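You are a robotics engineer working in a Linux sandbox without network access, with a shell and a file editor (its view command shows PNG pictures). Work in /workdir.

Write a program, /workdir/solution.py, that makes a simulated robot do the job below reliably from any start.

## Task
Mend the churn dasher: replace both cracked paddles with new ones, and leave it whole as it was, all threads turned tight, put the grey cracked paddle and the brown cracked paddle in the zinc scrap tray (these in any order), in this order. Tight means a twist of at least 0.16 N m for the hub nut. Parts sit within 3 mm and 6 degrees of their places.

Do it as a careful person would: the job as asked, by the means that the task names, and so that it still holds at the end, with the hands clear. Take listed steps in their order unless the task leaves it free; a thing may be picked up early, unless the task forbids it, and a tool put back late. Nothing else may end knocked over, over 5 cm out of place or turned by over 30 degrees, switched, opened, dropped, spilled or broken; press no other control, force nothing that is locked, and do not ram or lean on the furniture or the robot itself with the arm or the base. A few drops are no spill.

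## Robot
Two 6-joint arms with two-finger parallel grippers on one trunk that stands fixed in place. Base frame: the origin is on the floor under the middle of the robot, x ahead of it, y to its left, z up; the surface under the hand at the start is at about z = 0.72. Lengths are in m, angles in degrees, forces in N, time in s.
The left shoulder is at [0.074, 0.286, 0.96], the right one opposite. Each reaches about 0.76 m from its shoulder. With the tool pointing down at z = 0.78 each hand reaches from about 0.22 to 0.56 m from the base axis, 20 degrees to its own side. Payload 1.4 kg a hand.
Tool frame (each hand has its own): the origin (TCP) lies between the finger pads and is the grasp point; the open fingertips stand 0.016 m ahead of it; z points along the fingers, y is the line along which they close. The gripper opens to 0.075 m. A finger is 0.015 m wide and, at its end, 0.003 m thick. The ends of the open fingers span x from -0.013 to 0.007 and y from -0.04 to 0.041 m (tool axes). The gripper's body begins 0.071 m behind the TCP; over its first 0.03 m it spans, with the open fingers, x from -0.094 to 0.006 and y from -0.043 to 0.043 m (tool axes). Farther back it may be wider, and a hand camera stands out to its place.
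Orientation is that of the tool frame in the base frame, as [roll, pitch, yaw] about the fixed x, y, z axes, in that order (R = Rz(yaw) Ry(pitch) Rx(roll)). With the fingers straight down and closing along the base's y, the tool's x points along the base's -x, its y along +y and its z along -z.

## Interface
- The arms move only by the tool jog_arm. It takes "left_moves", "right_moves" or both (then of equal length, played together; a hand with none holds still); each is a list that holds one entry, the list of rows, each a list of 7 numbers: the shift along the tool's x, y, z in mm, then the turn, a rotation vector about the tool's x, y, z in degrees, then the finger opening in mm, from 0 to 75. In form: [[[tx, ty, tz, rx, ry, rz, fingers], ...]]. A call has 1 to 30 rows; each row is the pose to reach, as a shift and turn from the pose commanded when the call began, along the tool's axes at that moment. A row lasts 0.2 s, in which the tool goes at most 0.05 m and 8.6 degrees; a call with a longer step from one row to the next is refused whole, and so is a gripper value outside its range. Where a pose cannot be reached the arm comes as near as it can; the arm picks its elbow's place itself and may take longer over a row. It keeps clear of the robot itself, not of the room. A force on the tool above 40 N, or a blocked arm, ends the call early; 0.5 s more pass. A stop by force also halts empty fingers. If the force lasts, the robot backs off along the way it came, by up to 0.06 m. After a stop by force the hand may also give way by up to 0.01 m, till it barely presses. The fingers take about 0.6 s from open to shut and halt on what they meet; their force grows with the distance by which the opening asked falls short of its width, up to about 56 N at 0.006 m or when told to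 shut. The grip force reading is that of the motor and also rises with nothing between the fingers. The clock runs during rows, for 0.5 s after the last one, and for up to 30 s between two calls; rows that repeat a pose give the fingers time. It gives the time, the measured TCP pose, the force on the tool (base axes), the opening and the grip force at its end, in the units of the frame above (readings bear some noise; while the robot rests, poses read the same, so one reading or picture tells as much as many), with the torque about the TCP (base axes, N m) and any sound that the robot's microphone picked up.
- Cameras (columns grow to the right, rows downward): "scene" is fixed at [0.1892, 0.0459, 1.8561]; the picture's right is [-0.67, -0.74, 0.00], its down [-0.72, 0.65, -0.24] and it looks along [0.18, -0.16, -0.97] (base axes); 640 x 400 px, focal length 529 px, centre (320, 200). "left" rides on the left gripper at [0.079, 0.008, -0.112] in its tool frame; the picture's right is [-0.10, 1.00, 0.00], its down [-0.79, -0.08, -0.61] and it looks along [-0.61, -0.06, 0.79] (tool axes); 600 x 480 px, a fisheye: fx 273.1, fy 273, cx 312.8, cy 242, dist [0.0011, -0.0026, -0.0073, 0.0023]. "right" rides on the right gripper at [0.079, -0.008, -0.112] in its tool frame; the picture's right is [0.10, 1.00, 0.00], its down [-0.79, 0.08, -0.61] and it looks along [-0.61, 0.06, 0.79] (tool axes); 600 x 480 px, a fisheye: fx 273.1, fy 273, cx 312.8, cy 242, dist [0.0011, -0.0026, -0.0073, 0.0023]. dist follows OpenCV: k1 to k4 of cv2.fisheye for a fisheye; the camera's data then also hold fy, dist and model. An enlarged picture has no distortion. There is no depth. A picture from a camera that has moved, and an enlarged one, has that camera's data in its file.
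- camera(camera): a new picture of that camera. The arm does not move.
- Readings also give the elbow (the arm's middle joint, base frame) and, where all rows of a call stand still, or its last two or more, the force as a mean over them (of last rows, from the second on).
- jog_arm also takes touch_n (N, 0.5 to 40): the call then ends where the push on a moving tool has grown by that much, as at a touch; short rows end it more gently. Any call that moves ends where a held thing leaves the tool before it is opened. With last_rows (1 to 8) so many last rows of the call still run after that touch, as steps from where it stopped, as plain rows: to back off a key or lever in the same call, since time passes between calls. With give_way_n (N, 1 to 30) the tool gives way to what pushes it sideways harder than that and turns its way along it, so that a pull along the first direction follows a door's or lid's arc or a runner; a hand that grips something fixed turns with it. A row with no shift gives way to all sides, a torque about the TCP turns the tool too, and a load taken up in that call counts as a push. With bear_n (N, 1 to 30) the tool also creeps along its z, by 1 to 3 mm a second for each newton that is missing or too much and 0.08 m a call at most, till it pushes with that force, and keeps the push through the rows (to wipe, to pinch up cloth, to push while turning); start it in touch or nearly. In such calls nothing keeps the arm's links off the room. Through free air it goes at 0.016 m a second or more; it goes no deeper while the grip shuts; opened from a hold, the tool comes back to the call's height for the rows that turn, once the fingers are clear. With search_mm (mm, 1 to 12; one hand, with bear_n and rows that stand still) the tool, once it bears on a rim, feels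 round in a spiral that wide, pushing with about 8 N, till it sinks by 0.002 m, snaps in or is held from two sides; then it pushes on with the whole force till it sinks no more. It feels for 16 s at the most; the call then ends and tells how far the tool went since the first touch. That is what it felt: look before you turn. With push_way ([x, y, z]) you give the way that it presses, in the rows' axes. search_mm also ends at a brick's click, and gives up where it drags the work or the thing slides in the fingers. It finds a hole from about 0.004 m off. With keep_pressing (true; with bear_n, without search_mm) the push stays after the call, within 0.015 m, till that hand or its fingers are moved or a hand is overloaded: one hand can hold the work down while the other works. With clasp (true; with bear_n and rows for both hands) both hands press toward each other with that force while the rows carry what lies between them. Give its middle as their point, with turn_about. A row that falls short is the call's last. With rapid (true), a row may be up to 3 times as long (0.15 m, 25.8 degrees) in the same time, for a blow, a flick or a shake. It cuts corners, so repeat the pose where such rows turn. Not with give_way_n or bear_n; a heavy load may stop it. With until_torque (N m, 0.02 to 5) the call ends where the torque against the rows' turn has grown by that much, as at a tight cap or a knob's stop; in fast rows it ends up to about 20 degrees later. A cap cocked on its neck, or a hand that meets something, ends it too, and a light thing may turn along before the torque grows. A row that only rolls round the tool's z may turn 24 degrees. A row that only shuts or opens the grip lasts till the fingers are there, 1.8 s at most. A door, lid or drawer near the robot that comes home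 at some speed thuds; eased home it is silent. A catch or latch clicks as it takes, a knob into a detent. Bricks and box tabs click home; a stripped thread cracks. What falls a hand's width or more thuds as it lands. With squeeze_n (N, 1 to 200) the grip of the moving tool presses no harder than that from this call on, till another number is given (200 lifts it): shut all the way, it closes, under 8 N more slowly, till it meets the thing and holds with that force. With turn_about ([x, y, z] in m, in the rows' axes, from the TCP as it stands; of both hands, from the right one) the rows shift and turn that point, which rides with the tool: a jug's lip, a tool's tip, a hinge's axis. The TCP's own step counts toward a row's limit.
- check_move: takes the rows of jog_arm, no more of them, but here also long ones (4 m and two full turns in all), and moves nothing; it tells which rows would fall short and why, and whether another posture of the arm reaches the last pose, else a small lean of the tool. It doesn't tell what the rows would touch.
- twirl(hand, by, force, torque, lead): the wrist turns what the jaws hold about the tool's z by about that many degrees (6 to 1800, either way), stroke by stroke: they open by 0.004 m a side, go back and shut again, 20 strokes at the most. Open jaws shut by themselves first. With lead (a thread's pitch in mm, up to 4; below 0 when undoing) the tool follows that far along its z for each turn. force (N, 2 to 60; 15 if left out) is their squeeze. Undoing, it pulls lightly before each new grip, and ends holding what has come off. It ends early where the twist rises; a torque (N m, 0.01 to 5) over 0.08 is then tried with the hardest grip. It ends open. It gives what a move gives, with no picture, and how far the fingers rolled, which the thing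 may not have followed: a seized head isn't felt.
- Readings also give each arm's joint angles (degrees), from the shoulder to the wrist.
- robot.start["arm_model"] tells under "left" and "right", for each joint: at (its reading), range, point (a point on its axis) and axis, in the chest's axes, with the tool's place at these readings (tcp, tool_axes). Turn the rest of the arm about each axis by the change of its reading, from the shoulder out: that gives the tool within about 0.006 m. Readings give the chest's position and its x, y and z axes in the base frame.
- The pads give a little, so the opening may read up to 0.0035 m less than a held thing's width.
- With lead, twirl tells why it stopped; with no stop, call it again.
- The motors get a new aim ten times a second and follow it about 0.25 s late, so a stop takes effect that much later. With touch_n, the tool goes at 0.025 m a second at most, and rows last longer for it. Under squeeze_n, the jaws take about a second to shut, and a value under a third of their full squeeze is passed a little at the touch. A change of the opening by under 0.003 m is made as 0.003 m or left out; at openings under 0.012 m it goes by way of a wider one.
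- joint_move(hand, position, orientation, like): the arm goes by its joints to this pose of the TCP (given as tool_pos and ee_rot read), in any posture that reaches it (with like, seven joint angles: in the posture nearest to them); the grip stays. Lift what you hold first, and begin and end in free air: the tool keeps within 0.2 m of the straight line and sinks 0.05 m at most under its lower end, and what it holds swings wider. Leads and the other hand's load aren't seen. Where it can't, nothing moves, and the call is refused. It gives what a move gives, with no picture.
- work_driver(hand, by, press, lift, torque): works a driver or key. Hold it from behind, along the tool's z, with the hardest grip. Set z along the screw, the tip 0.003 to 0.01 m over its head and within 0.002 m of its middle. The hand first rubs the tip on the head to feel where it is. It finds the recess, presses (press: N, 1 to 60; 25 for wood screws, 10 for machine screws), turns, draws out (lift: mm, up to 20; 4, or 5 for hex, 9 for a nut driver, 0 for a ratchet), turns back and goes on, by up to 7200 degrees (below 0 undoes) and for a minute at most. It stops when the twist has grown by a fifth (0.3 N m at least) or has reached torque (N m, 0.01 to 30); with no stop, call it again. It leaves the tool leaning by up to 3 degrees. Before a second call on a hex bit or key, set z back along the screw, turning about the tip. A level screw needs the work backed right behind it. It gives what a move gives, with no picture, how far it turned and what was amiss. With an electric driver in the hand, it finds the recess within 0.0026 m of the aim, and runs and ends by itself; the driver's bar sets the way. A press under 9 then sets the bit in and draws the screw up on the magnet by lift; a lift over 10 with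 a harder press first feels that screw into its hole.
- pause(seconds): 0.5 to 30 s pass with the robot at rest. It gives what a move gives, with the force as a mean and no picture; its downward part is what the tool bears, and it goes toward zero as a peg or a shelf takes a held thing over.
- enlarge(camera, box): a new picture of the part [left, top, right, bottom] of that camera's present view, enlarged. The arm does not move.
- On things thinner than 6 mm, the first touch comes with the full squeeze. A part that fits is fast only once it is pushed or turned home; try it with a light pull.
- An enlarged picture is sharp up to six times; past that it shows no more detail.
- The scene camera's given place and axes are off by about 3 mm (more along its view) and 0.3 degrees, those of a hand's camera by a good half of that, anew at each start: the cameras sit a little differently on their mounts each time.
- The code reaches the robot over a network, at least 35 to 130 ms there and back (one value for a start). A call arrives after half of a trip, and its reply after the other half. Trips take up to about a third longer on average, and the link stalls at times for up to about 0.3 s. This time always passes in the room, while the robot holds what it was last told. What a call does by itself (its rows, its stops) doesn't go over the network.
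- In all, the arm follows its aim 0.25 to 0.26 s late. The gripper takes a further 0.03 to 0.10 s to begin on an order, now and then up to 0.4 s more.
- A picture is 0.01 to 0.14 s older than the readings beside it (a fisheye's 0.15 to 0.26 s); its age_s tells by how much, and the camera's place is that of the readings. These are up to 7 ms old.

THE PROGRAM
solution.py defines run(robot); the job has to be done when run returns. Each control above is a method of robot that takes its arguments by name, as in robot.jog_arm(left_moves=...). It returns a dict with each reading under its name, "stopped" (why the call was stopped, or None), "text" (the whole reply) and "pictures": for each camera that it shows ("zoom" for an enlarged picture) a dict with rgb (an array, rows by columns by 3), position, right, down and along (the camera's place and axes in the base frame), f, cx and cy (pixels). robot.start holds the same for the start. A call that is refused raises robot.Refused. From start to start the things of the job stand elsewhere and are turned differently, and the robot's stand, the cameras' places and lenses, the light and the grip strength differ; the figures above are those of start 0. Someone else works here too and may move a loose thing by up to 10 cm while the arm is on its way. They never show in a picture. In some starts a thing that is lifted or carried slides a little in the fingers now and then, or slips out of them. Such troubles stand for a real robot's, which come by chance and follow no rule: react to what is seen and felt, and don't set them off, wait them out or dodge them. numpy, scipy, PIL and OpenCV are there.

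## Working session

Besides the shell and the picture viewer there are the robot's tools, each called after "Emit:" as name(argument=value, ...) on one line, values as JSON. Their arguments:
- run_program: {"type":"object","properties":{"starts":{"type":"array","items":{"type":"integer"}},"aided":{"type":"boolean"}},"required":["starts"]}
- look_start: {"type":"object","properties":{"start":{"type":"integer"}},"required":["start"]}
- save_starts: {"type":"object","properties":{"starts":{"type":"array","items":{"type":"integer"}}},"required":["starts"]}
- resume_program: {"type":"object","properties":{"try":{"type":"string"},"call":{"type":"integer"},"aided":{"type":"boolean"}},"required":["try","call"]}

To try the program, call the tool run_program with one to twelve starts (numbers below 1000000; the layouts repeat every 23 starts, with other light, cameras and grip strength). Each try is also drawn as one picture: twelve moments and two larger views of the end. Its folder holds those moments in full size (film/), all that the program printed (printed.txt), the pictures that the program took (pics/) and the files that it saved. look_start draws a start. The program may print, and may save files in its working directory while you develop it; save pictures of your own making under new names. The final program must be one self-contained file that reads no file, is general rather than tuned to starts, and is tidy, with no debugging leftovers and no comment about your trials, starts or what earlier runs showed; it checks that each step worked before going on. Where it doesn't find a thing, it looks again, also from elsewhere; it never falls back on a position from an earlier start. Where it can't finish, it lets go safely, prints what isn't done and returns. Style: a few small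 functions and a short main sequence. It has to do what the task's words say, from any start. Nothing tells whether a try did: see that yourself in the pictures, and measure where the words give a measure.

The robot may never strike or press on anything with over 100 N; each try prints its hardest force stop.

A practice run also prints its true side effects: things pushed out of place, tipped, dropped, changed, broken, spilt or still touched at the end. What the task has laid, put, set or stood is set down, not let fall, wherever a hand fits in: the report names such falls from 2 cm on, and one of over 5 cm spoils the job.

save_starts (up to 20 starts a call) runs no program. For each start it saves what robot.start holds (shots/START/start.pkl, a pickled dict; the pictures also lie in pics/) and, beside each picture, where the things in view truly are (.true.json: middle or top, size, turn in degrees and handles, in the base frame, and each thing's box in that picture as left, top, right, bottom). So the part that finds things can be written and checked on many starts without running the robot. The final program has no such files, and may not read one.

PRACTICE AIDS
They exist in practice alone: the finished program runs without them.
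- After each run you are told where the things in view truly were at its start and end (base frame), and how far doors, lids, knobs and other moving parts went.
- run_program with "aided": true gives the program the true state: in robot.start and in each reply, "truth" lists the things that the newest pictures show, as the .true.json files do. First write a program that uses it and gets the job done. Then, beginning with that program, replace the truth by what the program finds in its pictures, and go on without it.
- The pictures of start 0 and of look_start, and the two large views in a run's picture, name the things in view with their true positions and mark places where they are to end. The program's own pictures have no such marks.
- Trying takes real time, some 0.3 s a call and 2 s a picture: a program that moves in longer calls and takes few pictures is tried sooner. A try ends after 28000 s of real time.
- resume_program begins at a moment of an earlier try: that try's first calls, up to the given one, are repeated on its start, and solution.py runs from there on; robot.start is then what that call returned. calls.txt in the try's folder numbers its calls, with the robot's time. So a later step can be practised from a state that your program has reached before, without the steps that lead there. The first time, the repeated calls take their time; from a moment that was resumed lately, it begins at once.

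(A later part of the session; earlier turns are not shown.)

```bash
cd /workdir/dev; cat p5_do.py
```

```text
# ---------------------------------------------------------------- planning grasps

Leg = namedtuple("Leg", "arm grasp twin goals worth last")


def rise(bench, part, base):
    """How far a part has to be raised to come free of a base."""
    return 0.11 if base is bench.hub and part.kind is PADDLE else 0.05


def ease(bench, arm, part, grasp, poses, lift):
    """How comfortably, from 0 to 1, a hand can take or leave a part at these poses; less where it has failed."""
    hands = poses @ grasp.pose
    result = (arm.margin(hands) - 7) / 15
    for way in (lambda hand: shift(z=lift) @ hand, hover):
        some = result > 0
        result[some] = np.minimum(result[some], (arm.margin(way(hands[some])) - 5) / 10)
    balls, obstacles = hand_balls(grasp.opening), bench.others(part)
    for way, least in (hands, 0), (hover(hands), 0.009):
        some = result > 0
        result[some] = np.minimum(result[some], (arm_clearance(arm, way[some], balls, obstacles) - least) / 0.008)
    result = result.clip(0, 1) * (1 - grasp.cost)
    for setback in bench.setbacks:
        result[alike(hands, setback[arm], 0.075, 15)] *= 0.4
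    return result


def free_spots(bench, part, aside):
    """Poses on the table with room around them, and how good each is."""
    spots = shift(z=TABLE) @ grid(np.arange(0.27, 0.6, 0.035), np.arange(-0.455, 0.46, 0.035),
                                  np.arange(0, 360, 30), part.kind.stances[:3])
    room = clearance(spots, part.balls()[::2], bench.others(part))
    worth = ((room - 0.025) / 0.05).clip(0, 1)
    if aside:
        worth *= (0.3 + 2.5 * abs(spots[:, 1, 3])).clip(0, 1)
    return spots[worth > 0], worth[worth > 0]


def plan(bench, part, base, goals, worth, aside=False):
    """The first leg of the best way to one of the goals; each further grasp quarters a way's value."""
    holds = list(product(bench.arms, part.kind.grasps))
    if part.base in bench.arms:
        firsts = [(part.base, part.grasp._replace(pose=inv(part.place)), np.eye(4), 1)]
    else:
        twins, lift = part.kind.twins, rise(bench, part, part.base)
        eases = [ease(bench, arm, part, grasp, part.pose @ twins, lift) for arm, grasp in holds]
        firsts = [(*hold, twins[each.argmax()], each.max()) for hold, each in zip(holds, eases) if each.any()]
    lift, leg, value = rise(bench, part, base), None, 0
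    for depth in range(4):
        values = [first * (ease(bench, arm, part, grasp, goals, lift) * worth).max(initial=0)
                  for arm, grasp, _, first in firsts]
        if max(values, default=0) / 4 ** depth > value and (depth or not aside):
            leg, value = Leg(*firsts[np.argmax(values)][:3], goals, worth, depth == 0), max(values) / 4 ** depth
        if value > 0.1 / 4 ** depth:
            break
        onward = [(ease(bench, arm, part, grasp, goals, lift) * worth).max(initial=0) for arm, grasp in holds]
        goals, worth = free_spots(bench, part, aside)
        lift = rise(bench, part, None)
        worth = worth * np.max([then * ease(bench, arm, part, grasp, goals, lift)
                                for (arm, grasp), then in zip(holds, onward) if then > 0] or [0], axis=0)
        goals, worth = goals[worth > 0], worth[worth > 0]
    if not leg:
        raise Trouble(f"no hand can move the {part.name} to its place")
    return leg


def choose(bench, part, leg, base):
    """The goal that suits the way the part is held best, a near one before a far one."""
    grasp = leg.grasp._replace(pose=inv(part.place))
    values = ease(bench, leg.arm, part, grasp, leg.goals, rise(bench, part, base)) * leg.worth
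    distances, angles = apart(part.pose, leg.goals)
    if values.max() <= 0:
        raise Trouble(f"the {part.name} is held the wrong way")
    return leg.goals[np.argmax(values / (1 + distances + angles / 900))]


# ---------------------------------------------------------------- moving parts

def confirm(bench, arm, thing):
    """Looks at a thing and at what carries it; whichever is not there counts as lost."""
    if thing.base and thing.base is not bench.tray:
        confirm(bench, arm, thing.base)
    bench.look(arm, thing, 0.005 if thing.base in (bench.hub, bench.rest) else 0.02)


def take(arm, part, pose, grasp):
    """Notes that a part is held: the fingers have centred it, but it may lie off within their plane."""
    slip = to_vector(inv(arm.pose) @ pose @ grasp.pose) * (1, 0, 1, 0, 1, 0)
    part.attach(arm, arm.pose @ to_pose(slip) @ inv(grasp.pose))
    part.grasp, arm.holds = grasp, arm.reading("opening")


def release(arm, part, base):
    part.attach(base, part.pose)
    arm.push(arm.pose)
    arm.fingers(part.grasp.opening)
    arm.back_off()


def pick(bench, part, leg):
    arm, grasp, base, before = leg.arm, leg.grasp, part.base, part.pose
    bench.travel(arm, hover(before @ leg.twin @ grasp.pose), grasp.opening)
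    confirm(bench, arm, part)
    if not alike(before, part.pose, 0.012, 12):
        raise Trouble(f"the {part.name} has been moved")
    pose = part.pose @ leg.twin
    if not arm.descend(pose @ grasp.pose) or abs(arm.fingers(0) - grasp.width) > 0.005:
        arm.fingers(grasp.opening)
        arm.back_off()
        raise Trouble(f"the fingers missed the {part.name}")
    take(arm, part, pose, grasp)
    if arm.push(shift(z=rise(bench, part, base)) @ arm.pose):
        release(arm, part, base)
        raise Trouble(f"the {part.name} does not come free")
    bench.inspect(arm, part)


def set_down(bench, part, leg, base):
    """Puts a held part on the table or into the tray."""
    arm, goal = leg.arm, choose(bench, part, leg, base)
    bench.travel(arm, shift(z=rise(bench, part, base)) @ goal @ inv(part.place))
    bench.inspect(arm, part)
    if base:
        place = inv(base.pose) @ goal
        confirm(bench, arm, base)
        goal = level(base.kind, base.pose) @ place
    arm.move(shift(z=0.03 if base else 0.012) @ goal @ inv(part.place), tries=1)
    arm.push(shift(z=-0.007) @ goal @ inv(part.place), 0.04)
    if (part.pose - goal)[2, 3] > 0.018:
        arm.back_off()
        raise Trouble(f"the {part.name} does not go down")
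    release(arm, part, base)
    part.attach(base, shift(*(part.pose - goal)[:2, 3]) @ goal)
    confirm(bench, arm, part)


def set_aside(bench, part):
    set_down(bench, part, Leg(part.base, part.grasp, None, *free_spots(bench, part, False), False), None)


def enter(arm, part, mouth, depth):
    """Dabs a part onto a mouth, each time where that is likeliest to be, till it has sunk in."""
    hand, steps = mouth @ inv(part.place), np.linspace(-0.004, 0.004, 17)
    spots = np.array(list(product(steps, steps)))
    odds = np.exp(-(norm(spots, axis=1) / 0.0025) ** 2)
    for _ in range(16):
        spot = spots[odds.argmax()]
        arm.move(shift(*spot, 0.005) @ hand, 0.03, 0.0012)
        arm.push(shift(*spot, -0.008) @ hand, 0.03)
        *spot, height = (part.pose - mouth)[:3, 3]
        if height < -0.004:
            arm.push(shift(*spot, -depth - 0.007) @ hand, 0.04)
            if (part.pose - mouth)[2, 3] < 0.003 - depth:
                return True
        odds *= 1 - 0.85 * np.exp(-(norm(spots - spot, axis=1) / 0.0012) ** 2)
    return False


def press_home(arm, part, home):
    """Pushes a held part down, ever harder; tells whether it has come near its home."""
    for extra in 0.005, 0.012, 0.02:
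        height = (part.pose - home)[2, 3]
        if height > 0.002:
            arm.push(shift(z=-height - extra) @ arm.pose, touch_n=10 + 600 * extra)
    return (part.pose - home)[2, 3] < 0.012


def mate(bench, part, leg):
    """Lowers a held part into its slot or onto the stud; tells whether it has gone home."""
    arm, hub = leg.arm, bench.hub
    seat = inv(hub.pose) @ choose(bench, part, leg, hub)
    mouth, home = (0.0903, 0) if part.kind is PADDLE else (STUD_TOP - HUB_TOP, THREAD)
    bench.travel(arm, hub.pose @ shift(z=mouth + 0.02) @ seat @ inv(part.place))
    confirm(bench, arm, hub)
    bench.inspect(arm, part)
    top, bottom = hub.pose @ shift(z=[mouth, home]) @ seat
    if not (enter(arm, part, top, min(mouth - home, 0.013)) and press_home(arm, part, bottom)):
        arm.push(shift(z=(top - part.pose)[2, 3] + 0.03) @ arm.pose)
        set_aside(bench, part)
        raise Trouble(f"the {part.name} does not go in")
    release(arm, part, hub)
    part.place = shift(z=home) @ seat
    confirm(bench, arm, hub)
    return bench.gauge(arm, part, seat) < home + 0.002


def advance(bench, part, base, goals, worth=1, aside=False):
    """Moves a part one grasp nearer to its goals; tells whether it has arrived, or stands aside."""
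    leg = plan(bench, part, base, goals, worth, aside)
    if part.base not in bench.arms:
        pick(bench, part, leg)
    if leg.last and base is bench.hub:
        return mate(bench, part, leg)
    set_down(bench, part, leg, base if leg.last else None)
    return leg.last or aside


# ---------------------------------------------------------------- the nut

def stroke_path(bench):
    """The arm, grasp and poses for a long anticlockwise stroke on the nut, and what it gains."""
    seat = bench.hub.pose @ NUT_SEAT
    for lean, half, arm in product(range(12, 45, 6), range(90, 40, -5), bench.arms):
        yaws = arm.bearing(seat[:3, 3]) - heading(seat) + np.linspace(-half, half, 21)
        hands = seat @ turn("z", yaws) @ nut_grasp(lean)
        if arm.margin(shift(z=[[0], [0.02]]) @ hands).min() > 16:
            return arm, NUT.grasps[0]._replace(pose=nut_grasp(lean)), hands, half / 180 * NUT_PITCH
    raise Trouble("no hand can turn the nut")


def reach_nut(bench):
    """Brings open fingers around the nut in the middle of a stroke; gives the nut's height."""
    arm, _, hands, _ = stroke_path(bench)
    bench.travel(arm, hover(hands[10]), 60)
    confirm(bench, arm, bench.hub)
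    height = bench.gauge(arm, bench.nut, NUT_SEAT)
    if not arm.descend(shift(z=height) @ stroke_path(bench)[2][10]):
        arm.back_off()
        raise Trouble("the fingers missed the nut")
    return height


def stroke(arm, hands, height, lift, pace=22, **options):
    """Turns the open hand back to the first pose, grips the nut there and turns it through the others."""
    back = hands[abs(arm.inverse(hands)[:, 5] - arm.joints[5]).argmin()::-1]
    arch = 0.006 * np.sin(np.linspace(0, np.pi, len(back)))
    stopped = arm.sweep(arm.inverse(shift(z=height + arch) @ back), 60, (8, 8, 8, 8, 8, 22))
    if not stopped:
        if apart(arm.pose, shift(z=height) @ hands[0])[0] > 0.004:
            arm.move(shift(z=height) @ hands[0], tries=1)
        start, heights = arm.pose[2, 3], height + lift * np.linspace(0, 2, len(hands)).clip(0, 1)
        stopped = arm.sweep(arm.inverse(shift(z=heights) @ hands), 27, (8, 8, 8, 8, 8, pace), **options)
    if abs(arm.reading("opening") - 0.0305) > 0.002:
        arm.fingers(75)
        arm.back_off()
        raise Trouble("the fingers lost the nut")
    return arm.pose[2, 3] - start, stopped


def unscrew(bench):
    """Undoes the nut, pulling lightly on the upper half of the thread, and lifts it off the stud."""
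    height = reach_nut(bench)
    arm, grasp, hands, gain = stroke_path(bench)
    for _ in range(int(1.6 * THREAD / gain)):
        risen, _ = stroke(arm, hands, height, 0.011 if height > THREAD / 2 else gain)
        if risen > 0.0055:
            arm.fingers(0)
            take(arm, bench.nut, arm.pose @ inv(grasp.pose), grasp)
            arm.push(shift(z=0.035) @ hands[-1])
            return bench.inspect(arm, bench.nut)
        height = min(THREAD, height + gain)
    raise Trouble("the nut does not come off")


def tighten(bench):
    """Runs the nut down and tightens it, reading the twist against that of the free-running nut."""
    height, twists = reach_nut(bench), []
    arm, _, hands, gain = stroke_path(bench)
    for _ in range(int(1.8 * THREAD / gain)):
        if stroke(arm, hands[::-1], max(height, 0), -0.003, 22 if height > 0.0005 else 12, until_torque=0.25)[1]:
            break
        height -= 0.85 * gain
        twists.append(arm.reading("ft_torque")[2])
    arm.fingers(60)
    arm.back_off()
    if reach_nut(bench) > 0.0012:
        return False
    arm.fingers(0)
    pose, axis, wanted = arm.pose, shift(*bench.hub.pose[:2, 3]), np.median(twists or [0.15]) + 0.32
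    for angle in range(5, 60, 3):
        if arm.reading("ft_torque")[2] < wanted:
            arm.push(axis @ turn("z", -angle) @ inv(axis) @ pose)
    tight = arm.reading("ft_torque")[2] >= wanted
    arm.fingers(60)
    arm.back_off()
    return tight


# ---------------------------------------------------------------- the steps

def study(bench, thing):
    """Looks at the dasher or the rest from several sides, which calibrates the arm beside it."""
    arm, views = bench.arms[int(thing.pose[1, 3] > 0)], []
    top = moved(thing.pose, bench.shape(thing).marks[:, 0])[:, 2].max()
    for side in 0, -50, 50:
        bench.overlook(arm, np.r_[thing.pose[:2, 3], top + 0.05], side)
        views.append((bench.look(arm, thing, 0.03), thing.pose))
    return views


def top_colour(views, slot):
    """The colour of a fitted paddle's top edge, on a log scale."""
    top = shift(np.linspace(-0.012, 0.028, 21), 0, 0.045)
    return np.mean([np.median(view.colours(hub @ slot @ top), axis=0) for view, hub in views], axis=0)


def crack_depth(views, slot):
    """How much darker than the wood beside it a fitted paddle is between its holes, in the squarest view."""
    eyes = np.array([(inv(hub @ slot) @ view.pose)[:3, 3] for view, hub in views])
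    squarest = np.argmax(abs(eyes[:, 1]) / norm(eyes, axis=1))
    view, hub = views[squarest]
    heights = np.add.outer((-0.0125, 0.0125, 0.0375), np.linspace(-0.003, 0.003, 5)).reshape(-1, 1)
    face = shift(np.linspace(-0.0015, 0.0205, 45), 0.0045 * np.sign(eyes[squarest, 1]), heights)
    light = view.colours(hub @ slot @ face).mean(2)
    beside = np.minimum(np.median(light[:, :10], axis=1), np.median(light[:, -10:], axis=1))
    return np.median(beside - light[:, 10:-10].min(1))


def pick_out_cracked(bench):
    """Tells the cracked paddles by their cracks and their dull colour; the grey one is the bluer."""
    views = study(bench, bench.hub)
    red, green, blue = np.transpose([top_colour(views, slot) for slot in HUB_SLOTS])
    wear = np.array([crack_depth(views, slot) for slot in HUB_SLOTS]) + 0.5 * (red - 3 * green + 2 * blue)
    order = np.argsort(-wear)
    if wear[order[1]] - wear[order[2]] < 0.06 / (1 + len(bench.setbacks)):
        raise Trouble("the cracked paddles look like the sound ones")
    grey, brown = sorted(order[:2], key=lambda k: red[k] - blue[k])
    bench.cracked, bench.slots = [bench.fitted[grey], bench.fitted[brown]], HUB_SLOTS[[grey, brown]]
    bench.fitted[grey].name, bench.fitted[brown].name = "grey paddle", "brown paddle"
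    return True


def check_new(bench):
    return study(bench, bench.rest)


def nut_goals(bench):
    return bench.hub.pose @ NUT_SEAT @ NUT.twins


def lies_in_tray(bench, paddle):
    place = inv(bench.tray.pose) @ paddle.pose
    return paddle.base not in bench.arms and (abs(place[:3, 3]) < (0.07, 0.045, 0.032)).all()


def tray_goals(bench, paddle):
    """Poses for a paddle flat in the tray: best so that both lie on its floor, at worst on the other paddle."""
    places = TRAY_FLOOR @ grid(np.linspace(-0.048, 0.048, 17), np.linspace(-0.016, 0.016, 5),
                               np.arange(0, 360, 15), PADDLE.stances[1:3])
    outlines = moved(places, paddle.balls()[:, :3])[..., :2]
    worth = ((((0.093, 0.068) - abs(outlines).max(1)).min(1) - 0.004) / 0.008).clip(0, 1)
    goals, spans, worth = bench.tray.pose @ places[worth > 0], outlines[worth > 0, :, 0], worth[worth > 0]
    there = [other for other in bench.cracked if other is not paddle and lies_in_tray(bench, other)]
    if there:
        onto = clearance(goals, paddle.balls(), there) < 0.005
        squarely = apart(goals, there[0].pose)[0] < 0.02
        goals, worth = shift(z=0.013 * onto) @ goals, worth * np.where(onto, 0.04 * squarely, 1)
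    else:
        second = worth * np.max([ease(bench, arm, paddle, grasp, goals, rise(bench, paddle, bench.tray))
                                 for arm, grasp in product(bench.arms, PADDLE.grasps)], axis=0)
        gaps = spans.min(1) - spans.max(1)[:, None]
        room = ((np.maximum(gaps, gaps.T) - 0.006) / 0.014).clip(0, 1)
        worth = worth * (0.1 + 2 * (room * second).max(1)).clip(0, 1)
    return goals[worth > 0], worth[worth > 0]


def take_off_nut(bench):
    if bench.nut.base is bench.hub:
        unscrew(bench)
    return not bench.nut.base or advance(bench, bench.nut, bench.hub, nut_goals(bench), aside=True)


def take_out(bench, k):
    paddle = bench.cracked[k]
    return not paddle.base or advance(bench, paddle, bench.tray, *tray_goals(bench, paddle), aside=True)


def fit_new(bench, k):
    return advance(bench, bench.new[k], bench.hub, bench.hub.pose @ bench.slots[k:k + 1])


def screw_on_nut(bench):
    on_stud = bench.nut.base is bench.hub and bench.nut.place[2, 3] < HUB_TOP + THREAD + 0.002
    return (on_stud or advance(bench, bench.nut, bench.hub, nut_goals(bench))) and tighten(bench)


def scrap(bench, k):
    paddle = bench.cracked[k]
    if not lies_in_tray(bench, paddle):
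        advance(bench, paddle, bench.tray, *tray_goals(bench, paddle))
    return lies_in_tray(bench, paddle)


def persist(bench, step, *args):
    """Repeats a step until it reports that it is done, finding again whatever gets lost."""
    reason = "its check keeps failing"
    for _ in range(12):
        try:
            for thing in bench.things:
                if thing.base in bench.arms and not thing.base.holds:
                    thing.attach(None, thing.pose)
                    thing.lost = True
                if thing.lost:
                    bench.find(thing)
            if step(bench, *args):
                return
        except (Trouble, bench.robot.Refused) as trouble:
            reason = trouble
            bench.setbacks.append({arm: arm.pose for arm in bench.arms})
            bench.adrift.update(SIDES)
    raise Trouble(reason)


def clear_away(bench):
    """Sets down whatever is still held and takes the hands out of the way."""
    for part in [part for arm in bench.arms if arm.holds for part in bench.parts(arm)]:
        set_aside(bench, part)
    bench.withdraw(bench.arms)


STEPS = [
    ("find the new paddles", check_new),
    ("find the cracked paddles", pick_out_cracked),
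    ("take off the hub nut", take_off_nut),
    ("take out the grey paddle", take_out, 0),
    ("take out the brown paddle", take_out, 1),
    ("fit the first new paddle", fit_new, 0),
    ("fit the second new paddle", fit_new, 1),
    ("tighten the hub nut", screw_on_nut),
    ("put the brown paddle in the tray", scrap, 1),
    ("put the grey paddle in the tray", scrap, 0),
]


def run(robot):
    bench, steps = Bench(robot), list(STEPS)
    try:
        for arm in bench.arms:
            arm.go_home()
        while steps:
            persist(bench, *steps[0][1:])
            steps.pop(0)
        print("The dasher is mended and the cracked paddles lie in the tray.")
    except (Trouble, robot.Refused) as trouble:
        print(f"Stopped, as {trouble}. Not done:", "; ".join(step[0] for step in steps))
    try:
        clear_away(bench)
    except (Trouble, robot.Refused) as trouble:
        print(f"The hands may not be clear, as {trouble}.")
```

```bash
cd /workdir/dev; cat p3_arm.py; cat rec.py
```

```text
# ---------------------------------------------------------------- arms

SIDES = ("right", "left")
UPPER_ARM, FOREARM, WRIST, TOOL = 0.264, 0.2522, 0.0741, np.array([0.044, 0.0, 0.166])
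LIMITS = np.array([(-140, 140), (-88, 118), (14, 161), (-74, 102), (-88, 88), (-118, 118)])
# for each joint: its play, the lead that its friction takes, and how fast that lead builds up
BACKLASH = np.array([0.18, 0.04, 0.02, 0.04, 0.08, 0.07])
FRICTION = np.array([0.43, 0.85, 0.65, 0.46, 0.58, 0.47])
ONSET = np.array([8, 10, 6, 1.5, 5, 2.5])
# balls (x, y, z, radius) that stand for a finger, the rest of the hand and the forearm
FINGER_BALLS = np.array([(x, thickness / 2, z, thickness / 2) for z, back, thickness in [
    (0.004, -0.008, 0.004), (-0.005, -0.014, 0.0055), (-0.014, -0.02, 0.007), (-0.024, -0.03, 0.0105),
    (-0.034, -0.04, 0.014), (-0.046, -0.0575, 0.017), (-0.058, -0.075, 0.02)]
    for x in (0.005 - thickness / 2, back)])
HAND_BALLS = np.array(
    [(x, y, -0.076, 0.006) for x in (-0.09, -0.044, 0.002) for y in (-0.04, 0.04)]
    + [(-0.044, 0, -0.12, 0.055), (-0.044, 0, -0.175, 0.05), (0.035, 0, -0.13, 0.018), (0.082, 0, -0.12, 0.03)])
FOREARM_BALLS = np.array([(0, 0, 0, 0.055), (0, 0, -0.07, 0.05)])
FINGER = solid([(0.007, -0.0005, 0.017), (-0.003, -0.0005, 0.017), (0.007, 0.004, 0.017),
                (0.008, -0.0005, -0.07), (0.008, 0.02, -0.06), (-0.08, 0, -0.07), (-0.08, 0.012, -0.07)])
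Sight = namedtuple("Sight", "anchor joints seen covariance")


def hand_balls(opening):
    finger = FINGER_BALLS + (0, opening / 2000, 0, 0)
    return np.r_[finger, finger * (1, -1, 1, 1), HAND_BALLS]


def hover(hand):
    """The pose from which a hand sees what it is about to grasp, or has let go."""
    return shift(z=0.04) @ hand @ shift(z=-0.02)


def forearm_pose(joints):
    """The pose of the forearm's end in the shoulder's frame."""
    yaw, shoulder, elbow = np.moveaxis(joints, -1, 0)[:3]
    upper_arm = turn("z", yaw) @ shift(0.02) @ turn("y", shoulder) @ shift(z=UPPER_ARM)
    return upper_arm @ turn("y", elbow) @ shift(z=FOREARM)


def tool_pose(joints):
    wrist, side, roll = np.moveaxis(joints, -1, 0)[3:]
    return forearm_pose(joints) @ turn("y", wrist) @ shift(z=WRIST) @ turn("x", side) @ turn("z", roll) @ shift(*TOOL)


def joint_angles(pose):
    """The inverse of tool_pose."""
    x, y, z = np.moveaxis(pose[..., :3, 3] - pose[..., :3, :3] @ TOOL, -1, 0)
    yaw = np.arctan2(y, x)
    axes = turn("z", -np.degrees(yaw)) @ pose
    pitch = np.arctan2(axes[..., 0, 2], axes[..., 2, 2]) % (2 * np.pi)
    out, up = np.hypot(x, y) - 0.02 - WRIST * np.sin(pitch), z - WRIST * np.cos(pitch)
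    cos = (out ** 2 + up ** 2 - UPPER_ARM ** 2 - FOREARM ** 2) / (2 * UPPER_ARM * FOREARM)
    elbow = np.arccos(cos.clip(-1, 1))
    shoulder = np.arctan2(out, up) - np.arctan2(FOREARM * np.sin(elbow), UPPER_ARM + FOREARM * cos)
    return np.degrees(np.stack([
        yaw, shoulder, elbow, pitch - shoulder - elbow, -np.arcsin(axes[..., 1, 2].clip(-1, 1)),
        np.arctan2(axes[..., 1, 0], axes[..., 1, 1])], -1))


def tool_slopes(joints):
    """The tool's motion in its own frame for each joint's turn and each motion of the shoulder."""
    back = inv(tool_pose(joints))
    return np.c_[to_vector(back @ tool_pose(joints + np.degrees(1e-4) * np.eye(6))).T / 1e-4, adjoint(back)]


def paced(path, rows):
    """Samples a path of joint angles whose pieces take so many rows each, easing in and out."""
    along = np.r_[0, np.cumsum(rows + 1e-6)]
    parts = np.linspace(0, 1, int(1.3 * along[-1]) + 2)[1:]
    parts = (parts - 0.3 * np.sin(2 * np.pi * parts) / (2 * np.pi)) * along[-1]
    return np.transpose([np.interp(parts, along, column) for column in path.T])


class Arm:
    """One arm. Its poses are true ones: readings corrected by the calibration."""

    def __init__(self, robot, side, state, adrift):
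        self.robot, self.side, self.state = robot, side, state
        self.adrift = adrift  # the sides whose commanded pose is known only roughly, as both are after a stop
        sign = 1 if side == "left" else -1
        self.lens = robot.start["pictures"][side]
        self.given_shoulder = self.shoulder = shift(0.06, 0.3 * sign, 0.96)
        self.given_mount = self.mount = inv(self.read()) @ picture_pose(self.lens)
        self.offsets, self.sights = np.zeros(6), []
        self.home = hand_pose((0.24, 0.5 * sign, 0.98), 180 + 30 * sign, 0)
        self.command, self.bias = self.motors, np.zeros(6)  # bias: what the joints lag by even in free air
        self.opening, self.holds, self.still = 75, None, True

    def reading(self, name):
        return np.array(self.state[f"{self.side}_{name}"], float)

    def read(self):
        pose = shift(*self.reading("tool_pos"))
        pose[:3, :3] = Rotation.from_euler("xyz", self.reading("ee_rot"), degrees=True).as_matrix()
        return pose

    @property
    def motors(self):
        return joint_angles(inv(self.given_shoulder) @ self.read())

    @property
    def joints(self):
        motors = self.motors
        return motors - (0.7 * (self.command - self.bias - motors)).clip(-BACKLASH, BACKLASH)

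    @property
    def pose(self):
        return self.forward(self.joints)

    def forward(self, joints):
        return self.shoulder @ tool_pose(joints + self.offsets)

    def inverse(self, pose):
        return joint_angles(inv(self.shoulder) @ pose) - self.offsets

    def margin(self, pose):
        """How far the joints stay from their limits; below 0 the pose is out of reach."""
        low, high = LIMITS[:, 0] - self.offsets.clip(None, 0), LIMITS[:, 1] - self.offsets.clip(0)
        joints = self.inverse(pose)
        return np.minimum(joints - low, high - joints).min(-1)

    def bearing(self, point):
        """The heading from a point toward this arm's shoulder."""
        x, y = self.shoulder[:2, 3] - point[:2]
        return np.degrees(np.arctan2(y, x))

    def calibrate(self, anchor, seen, covariance):
        """Refits the joints' offsets, the shoulder and the camera's mount to all sights of standing things."""
        self.sights.append(Sight(anchor, self.joints, seen, covariance))
        anchors = list(dict.fromkeys(id(sight.anchor) for sight in self.sights))
        deviations = np.r_[np.radians([0.7, 0.8, 0.8, 3, 2.5, 4]), 0.012, 0.007, 0.005, np.radians([0.4, 0.6, 0.1]),
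                           [0.0015] * 3, np.radians([0.25] * 3), [0.05, 0.05, 0.3] * len(anchors)]
        tip = np.zeros((3, len(deviations)))  # the readings are best in the middle of the work space
        tip[:, :12] = tool_slopes(joint_angles(hand_pose((0.36, 0, -0.16), 180, 0)))[:3] / 0.002
        stiffness, sag = np.diag(deviations ** -2.0) + tip.T @ tip, np.zeros(len(deviations))
        sag[[1, 10]] = np.radians([1.1, -1])  # the upper arm droops, which a tilt of the shoulder offsets
        values = sag
        for _ in range(3):
            information, pull = stiffness.copy(), stiffness @ (sag - values)
            for sight in self.sights:
                in_tool = self.given_mount @ to_pose(values[12:18]) @ sight.seen
                joints, first = sight.joints + np.degrees(values[:6]), 18 + 3 * anchors.index(id(sight.anchor))
                x, y, yaw = values[first:first + 3]
                slopes = np.zeros((6, len(values)))
                slopes[:, :18] = np.c_[adjoint(inv(in_tool)) @ tool_slopes(joints), adjoint(inv(sight.seen))]
                slopes[[0, 1, 5], range(first, first + 3)] = -1
                pose = self.given_shoulder @ to_pose(values[6:12]) @ tool_pose(joints) @ in_tool
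                gap = to_vector(inv(pose) @ sight.anchor @ to_pose((x, y, 0, 0, 0, yaw)))
                weighted = slopes.T @ inv(sight.covariance + seen_from(inv(in_tool), spread(0.0006, 0.25)))
                information, pull = information + weighted @ slopes, pull + weighted @ gap
            values = values + solve(information, pull)
        self.offsets, self.shoulder = np.degrees(values[:6]), self.given_shoulder @ to_pose(values[6:12])
        self.mount = self.given_mount @ to_pose(values[12:18])

    def view(self, points, cover):
        """An enlarged picture from the hand's camera that shows these points."""
        if not self.still:
            self.state.update(self.robot.pause(seconds=0.5))
            self.still = True
        pose = self.pose @ self.mount
        rays = moved(inv(pose), points)
        off_axis = norm(rays[:, :2], axis=1)[:, None] + 1e-9
        angles = np.arctan2(off_axis, rays[:, 2:]).clip(0, 0.8)
        pixels = rays[:, :2] / off_axis * angles * self.lens["f"] + (self.lens["cx"], self.lens["cy"])
        picture = enlarged(self.robot, self.side, pixels)
        finger = put(shift(y=self.reading("opening") / 2), FINGER)
        fingers = join(finger, put(np.diag([1.0, -1, 1, 1]), finger))
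        return View(picture, pose, join(put(self.pose, fingers), *cover))

    def note(self, reply, aim):
        """Takes in the reply to a move; tells whether the move was stopped or fell short."""
        self.state.update(reply)
        stopped = reply["stopped"] or "out of reach" in reply["text"]
        self.command, self.still = self.motors + self.bias if stopped else aim, False
        self.adrift.update(SIDES if stopped else ())
        return stopped

    def play(self, aims, opening=None, **options):
        """Commands these joint angles, a row each; tells whether the move ended early."""
        if opening not in (None, self.opening):
            self.opening, aims = opening, np.r_[[self.command], aims]
        for first in range(0, len(aims), 30):
            steps = to_vector(inv(tool_pose(self.command)) @ tool_pose(aims[first:first + 30]))
            rows = [step + [self.opening] for step in (steps * np.repeat([1e3, 180 / np.pi], 3)).tolist()]
            reply = self.robot.jog_arm(**{f"{self.side}_moves": [rows]}, **options)
            stopped = self.note(reply, aims[first + len(rows) - 1])
            if self.holds and self.reading("opening") < self.holds - 0.004:
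                self.holds = None
                raise Trouble(f"a part slipped out of the {self.side} hand")
            if stopped:
                return True
        return False

    def follow(self, joints, opening=None, **options):
        """Runs through these joint angles, a row each, leading each joint by what its friction takes."""
        leads = [(self.command - self.bias - self.joints).clip(-FRICTION, FRICTION)]
        for step in np.diff(joints, axis=0, prepend=[self.joints]):
            leads.append((leads[-1] + ONSET * step).clip(-FRICTION, FRICTION))
        return self.play(joints + self.bias + leads[1:], opening, **options)

    def learn(self, pose):
        """Takes note of how far a move through free air has ended from its aim."""
        if self.side not in self.adrift and alike(self.pose, pose, 0.008, 5):
            self.bias = (self.bias + (0.4 * (self.inverse(pose) - self.joints)).clip(-0.3, 0.3)).clip(-1, 1)

    def push(self, pose, speed=0.06, **options):
        """Aims straight at a pose, whatever the hand bears against."""
        if self.margin(pose) < -2:
            raise Trouble(f"the {self.side} arm cannot reach {pose[:3, 3].round(3)}")
        start = self.pose
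        way, (distance, angle) = to_vector(inv(start) @ pose), apart(start, pose)
        path = self.inverse(start @ [to_pose(part * way) for part in np.linspace(0, 1, 21)])
        rows = (abs(np.diff(path, axis=0)).max(1) / (80 * speed)).clip(max(distance / (0.2 * speed), angle / 4) / 20)
        return self.follow(paced(path, rows), **options)

    def move(self, pose, speed=0.06, within=0.003, tries=2):
        """Goes straight to a pose and makes up for what the soft joints leave."""
        for _ in range(tries):
            if self.push(pose, speed):
                raise Trouble(f"the {self.side} hand met something")
            self.learn(pose)
            if alike(self.pose, pose, within, 1000 * within):
                return

    def descend(self, pose):
        """Lowers the hand to a pose in stages; tells whether it got there."""
        for stage in shift(z=[0.036, 0.018, 0]) @ pose:
            self.move(stage, within=0.002)
            if self.pose[2, 3] > stage[2, 3] + 0.006:
                return False
        return True

    def sweep(self, path, opening=None, pace=15, **options):
        """Runs along a finely sampled path of joint angles, each joint by `pace` a row at most."""
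        poses = self.forward(path)
        distances, angles = apart(poses[:-1], poses[1:])
        rows = np.max([distances / 0.04, angles / 22, (abs(np.diff(path, axis=0)) / pace).max(1)], axis=0)
        return self.follow(paced(path, rows), opening, rapid=True, **options)

    def back_off(self):
        """Draws the hand straight up and then back, as far as it reaches."""
        for ways in shift(z=[0.03, 0.02, 0.01]) @ self.pose, hover(self.pose)[None]:
            for way in ways[self.margin(ways) > 0][:1]:
                self.push(way, 0.08)

    def fingers(self, opening):
        """Sets the fingers and gives the opening that they reach."""
        self.holds, self.opening = None, opening
        self.play(self.command[None])
        return self.reading("opening")

    def go_home(self):
        """Sends the arm home by its joints, after which the commanded pose is known."""
        angles = Rotation.from_matrix(self.home[:3, :3]).as_euler("xyz", degrees=True)
        reply = self.robot.joint_move(hand=self.side, position=self.home[:3, 3].tolist(),
                                      orientation=angles.tolist(), like=self.reading("joint angles").tolist())
        self.adrift.discard(self.side)
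        self.note(reply, joint_angles(inv(self.given_shoulder) @ self.home))


import pickle as _pk, traceback as _tb
MAX_TROUBLES, MAX_TIME, STOP_AT = 8, 1300, None
class _Abort(Exception): pass
def _strip(r):
    r = dict(r)
    if r.get('pictures'): r['pictures'] = {n: dict(p, rgb=p['rgb'].shape) for n, p in r['pictures'].items()}
    return r
class _Rec:
    def __init__(s, robot):
        s._r, s.start, s.Refused, s.log, s.t, s.troubles = robot, robot.start, robot.Refused, [('start', {}, _strip(robot.start))], 0, 0
    def __getattr__(s, name):
        def call(**k):
            if s.t > MAX_TIME or s.troubles > MAX_TROUBLES or (STOP_AT and len(s.log) > STOP_AT): raise _Abort()
            try: r = getattr(s._r, name)(**k)
            except s.Refused as e:
                s.log.append((name, k, str(e))); print('REFUSED', str(e)[:200]); s.troubles += 1; raise
            s.log.append((name, k, _strip(r))); s.t = r.get('time_s', s.t)
            return r
        return call
_run = run
def run(robot):
    rec = _Rec(robot)
    def note(self, *a):
        Exception.__init__(self, *a); rec.troubles += 1; print('!', len(rec.log), round(rec.t), *a)
    Trouble.__init__ = note
    try: _run(rec)
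    except _Abort: print('aborted')
    except Exception: print(_tb.format_exc()[-600:])
    print('calls', len(rec.log), 't', rec.t)
    _pk.dump(rec.log, open('rec.pkl', 'wb'))
```

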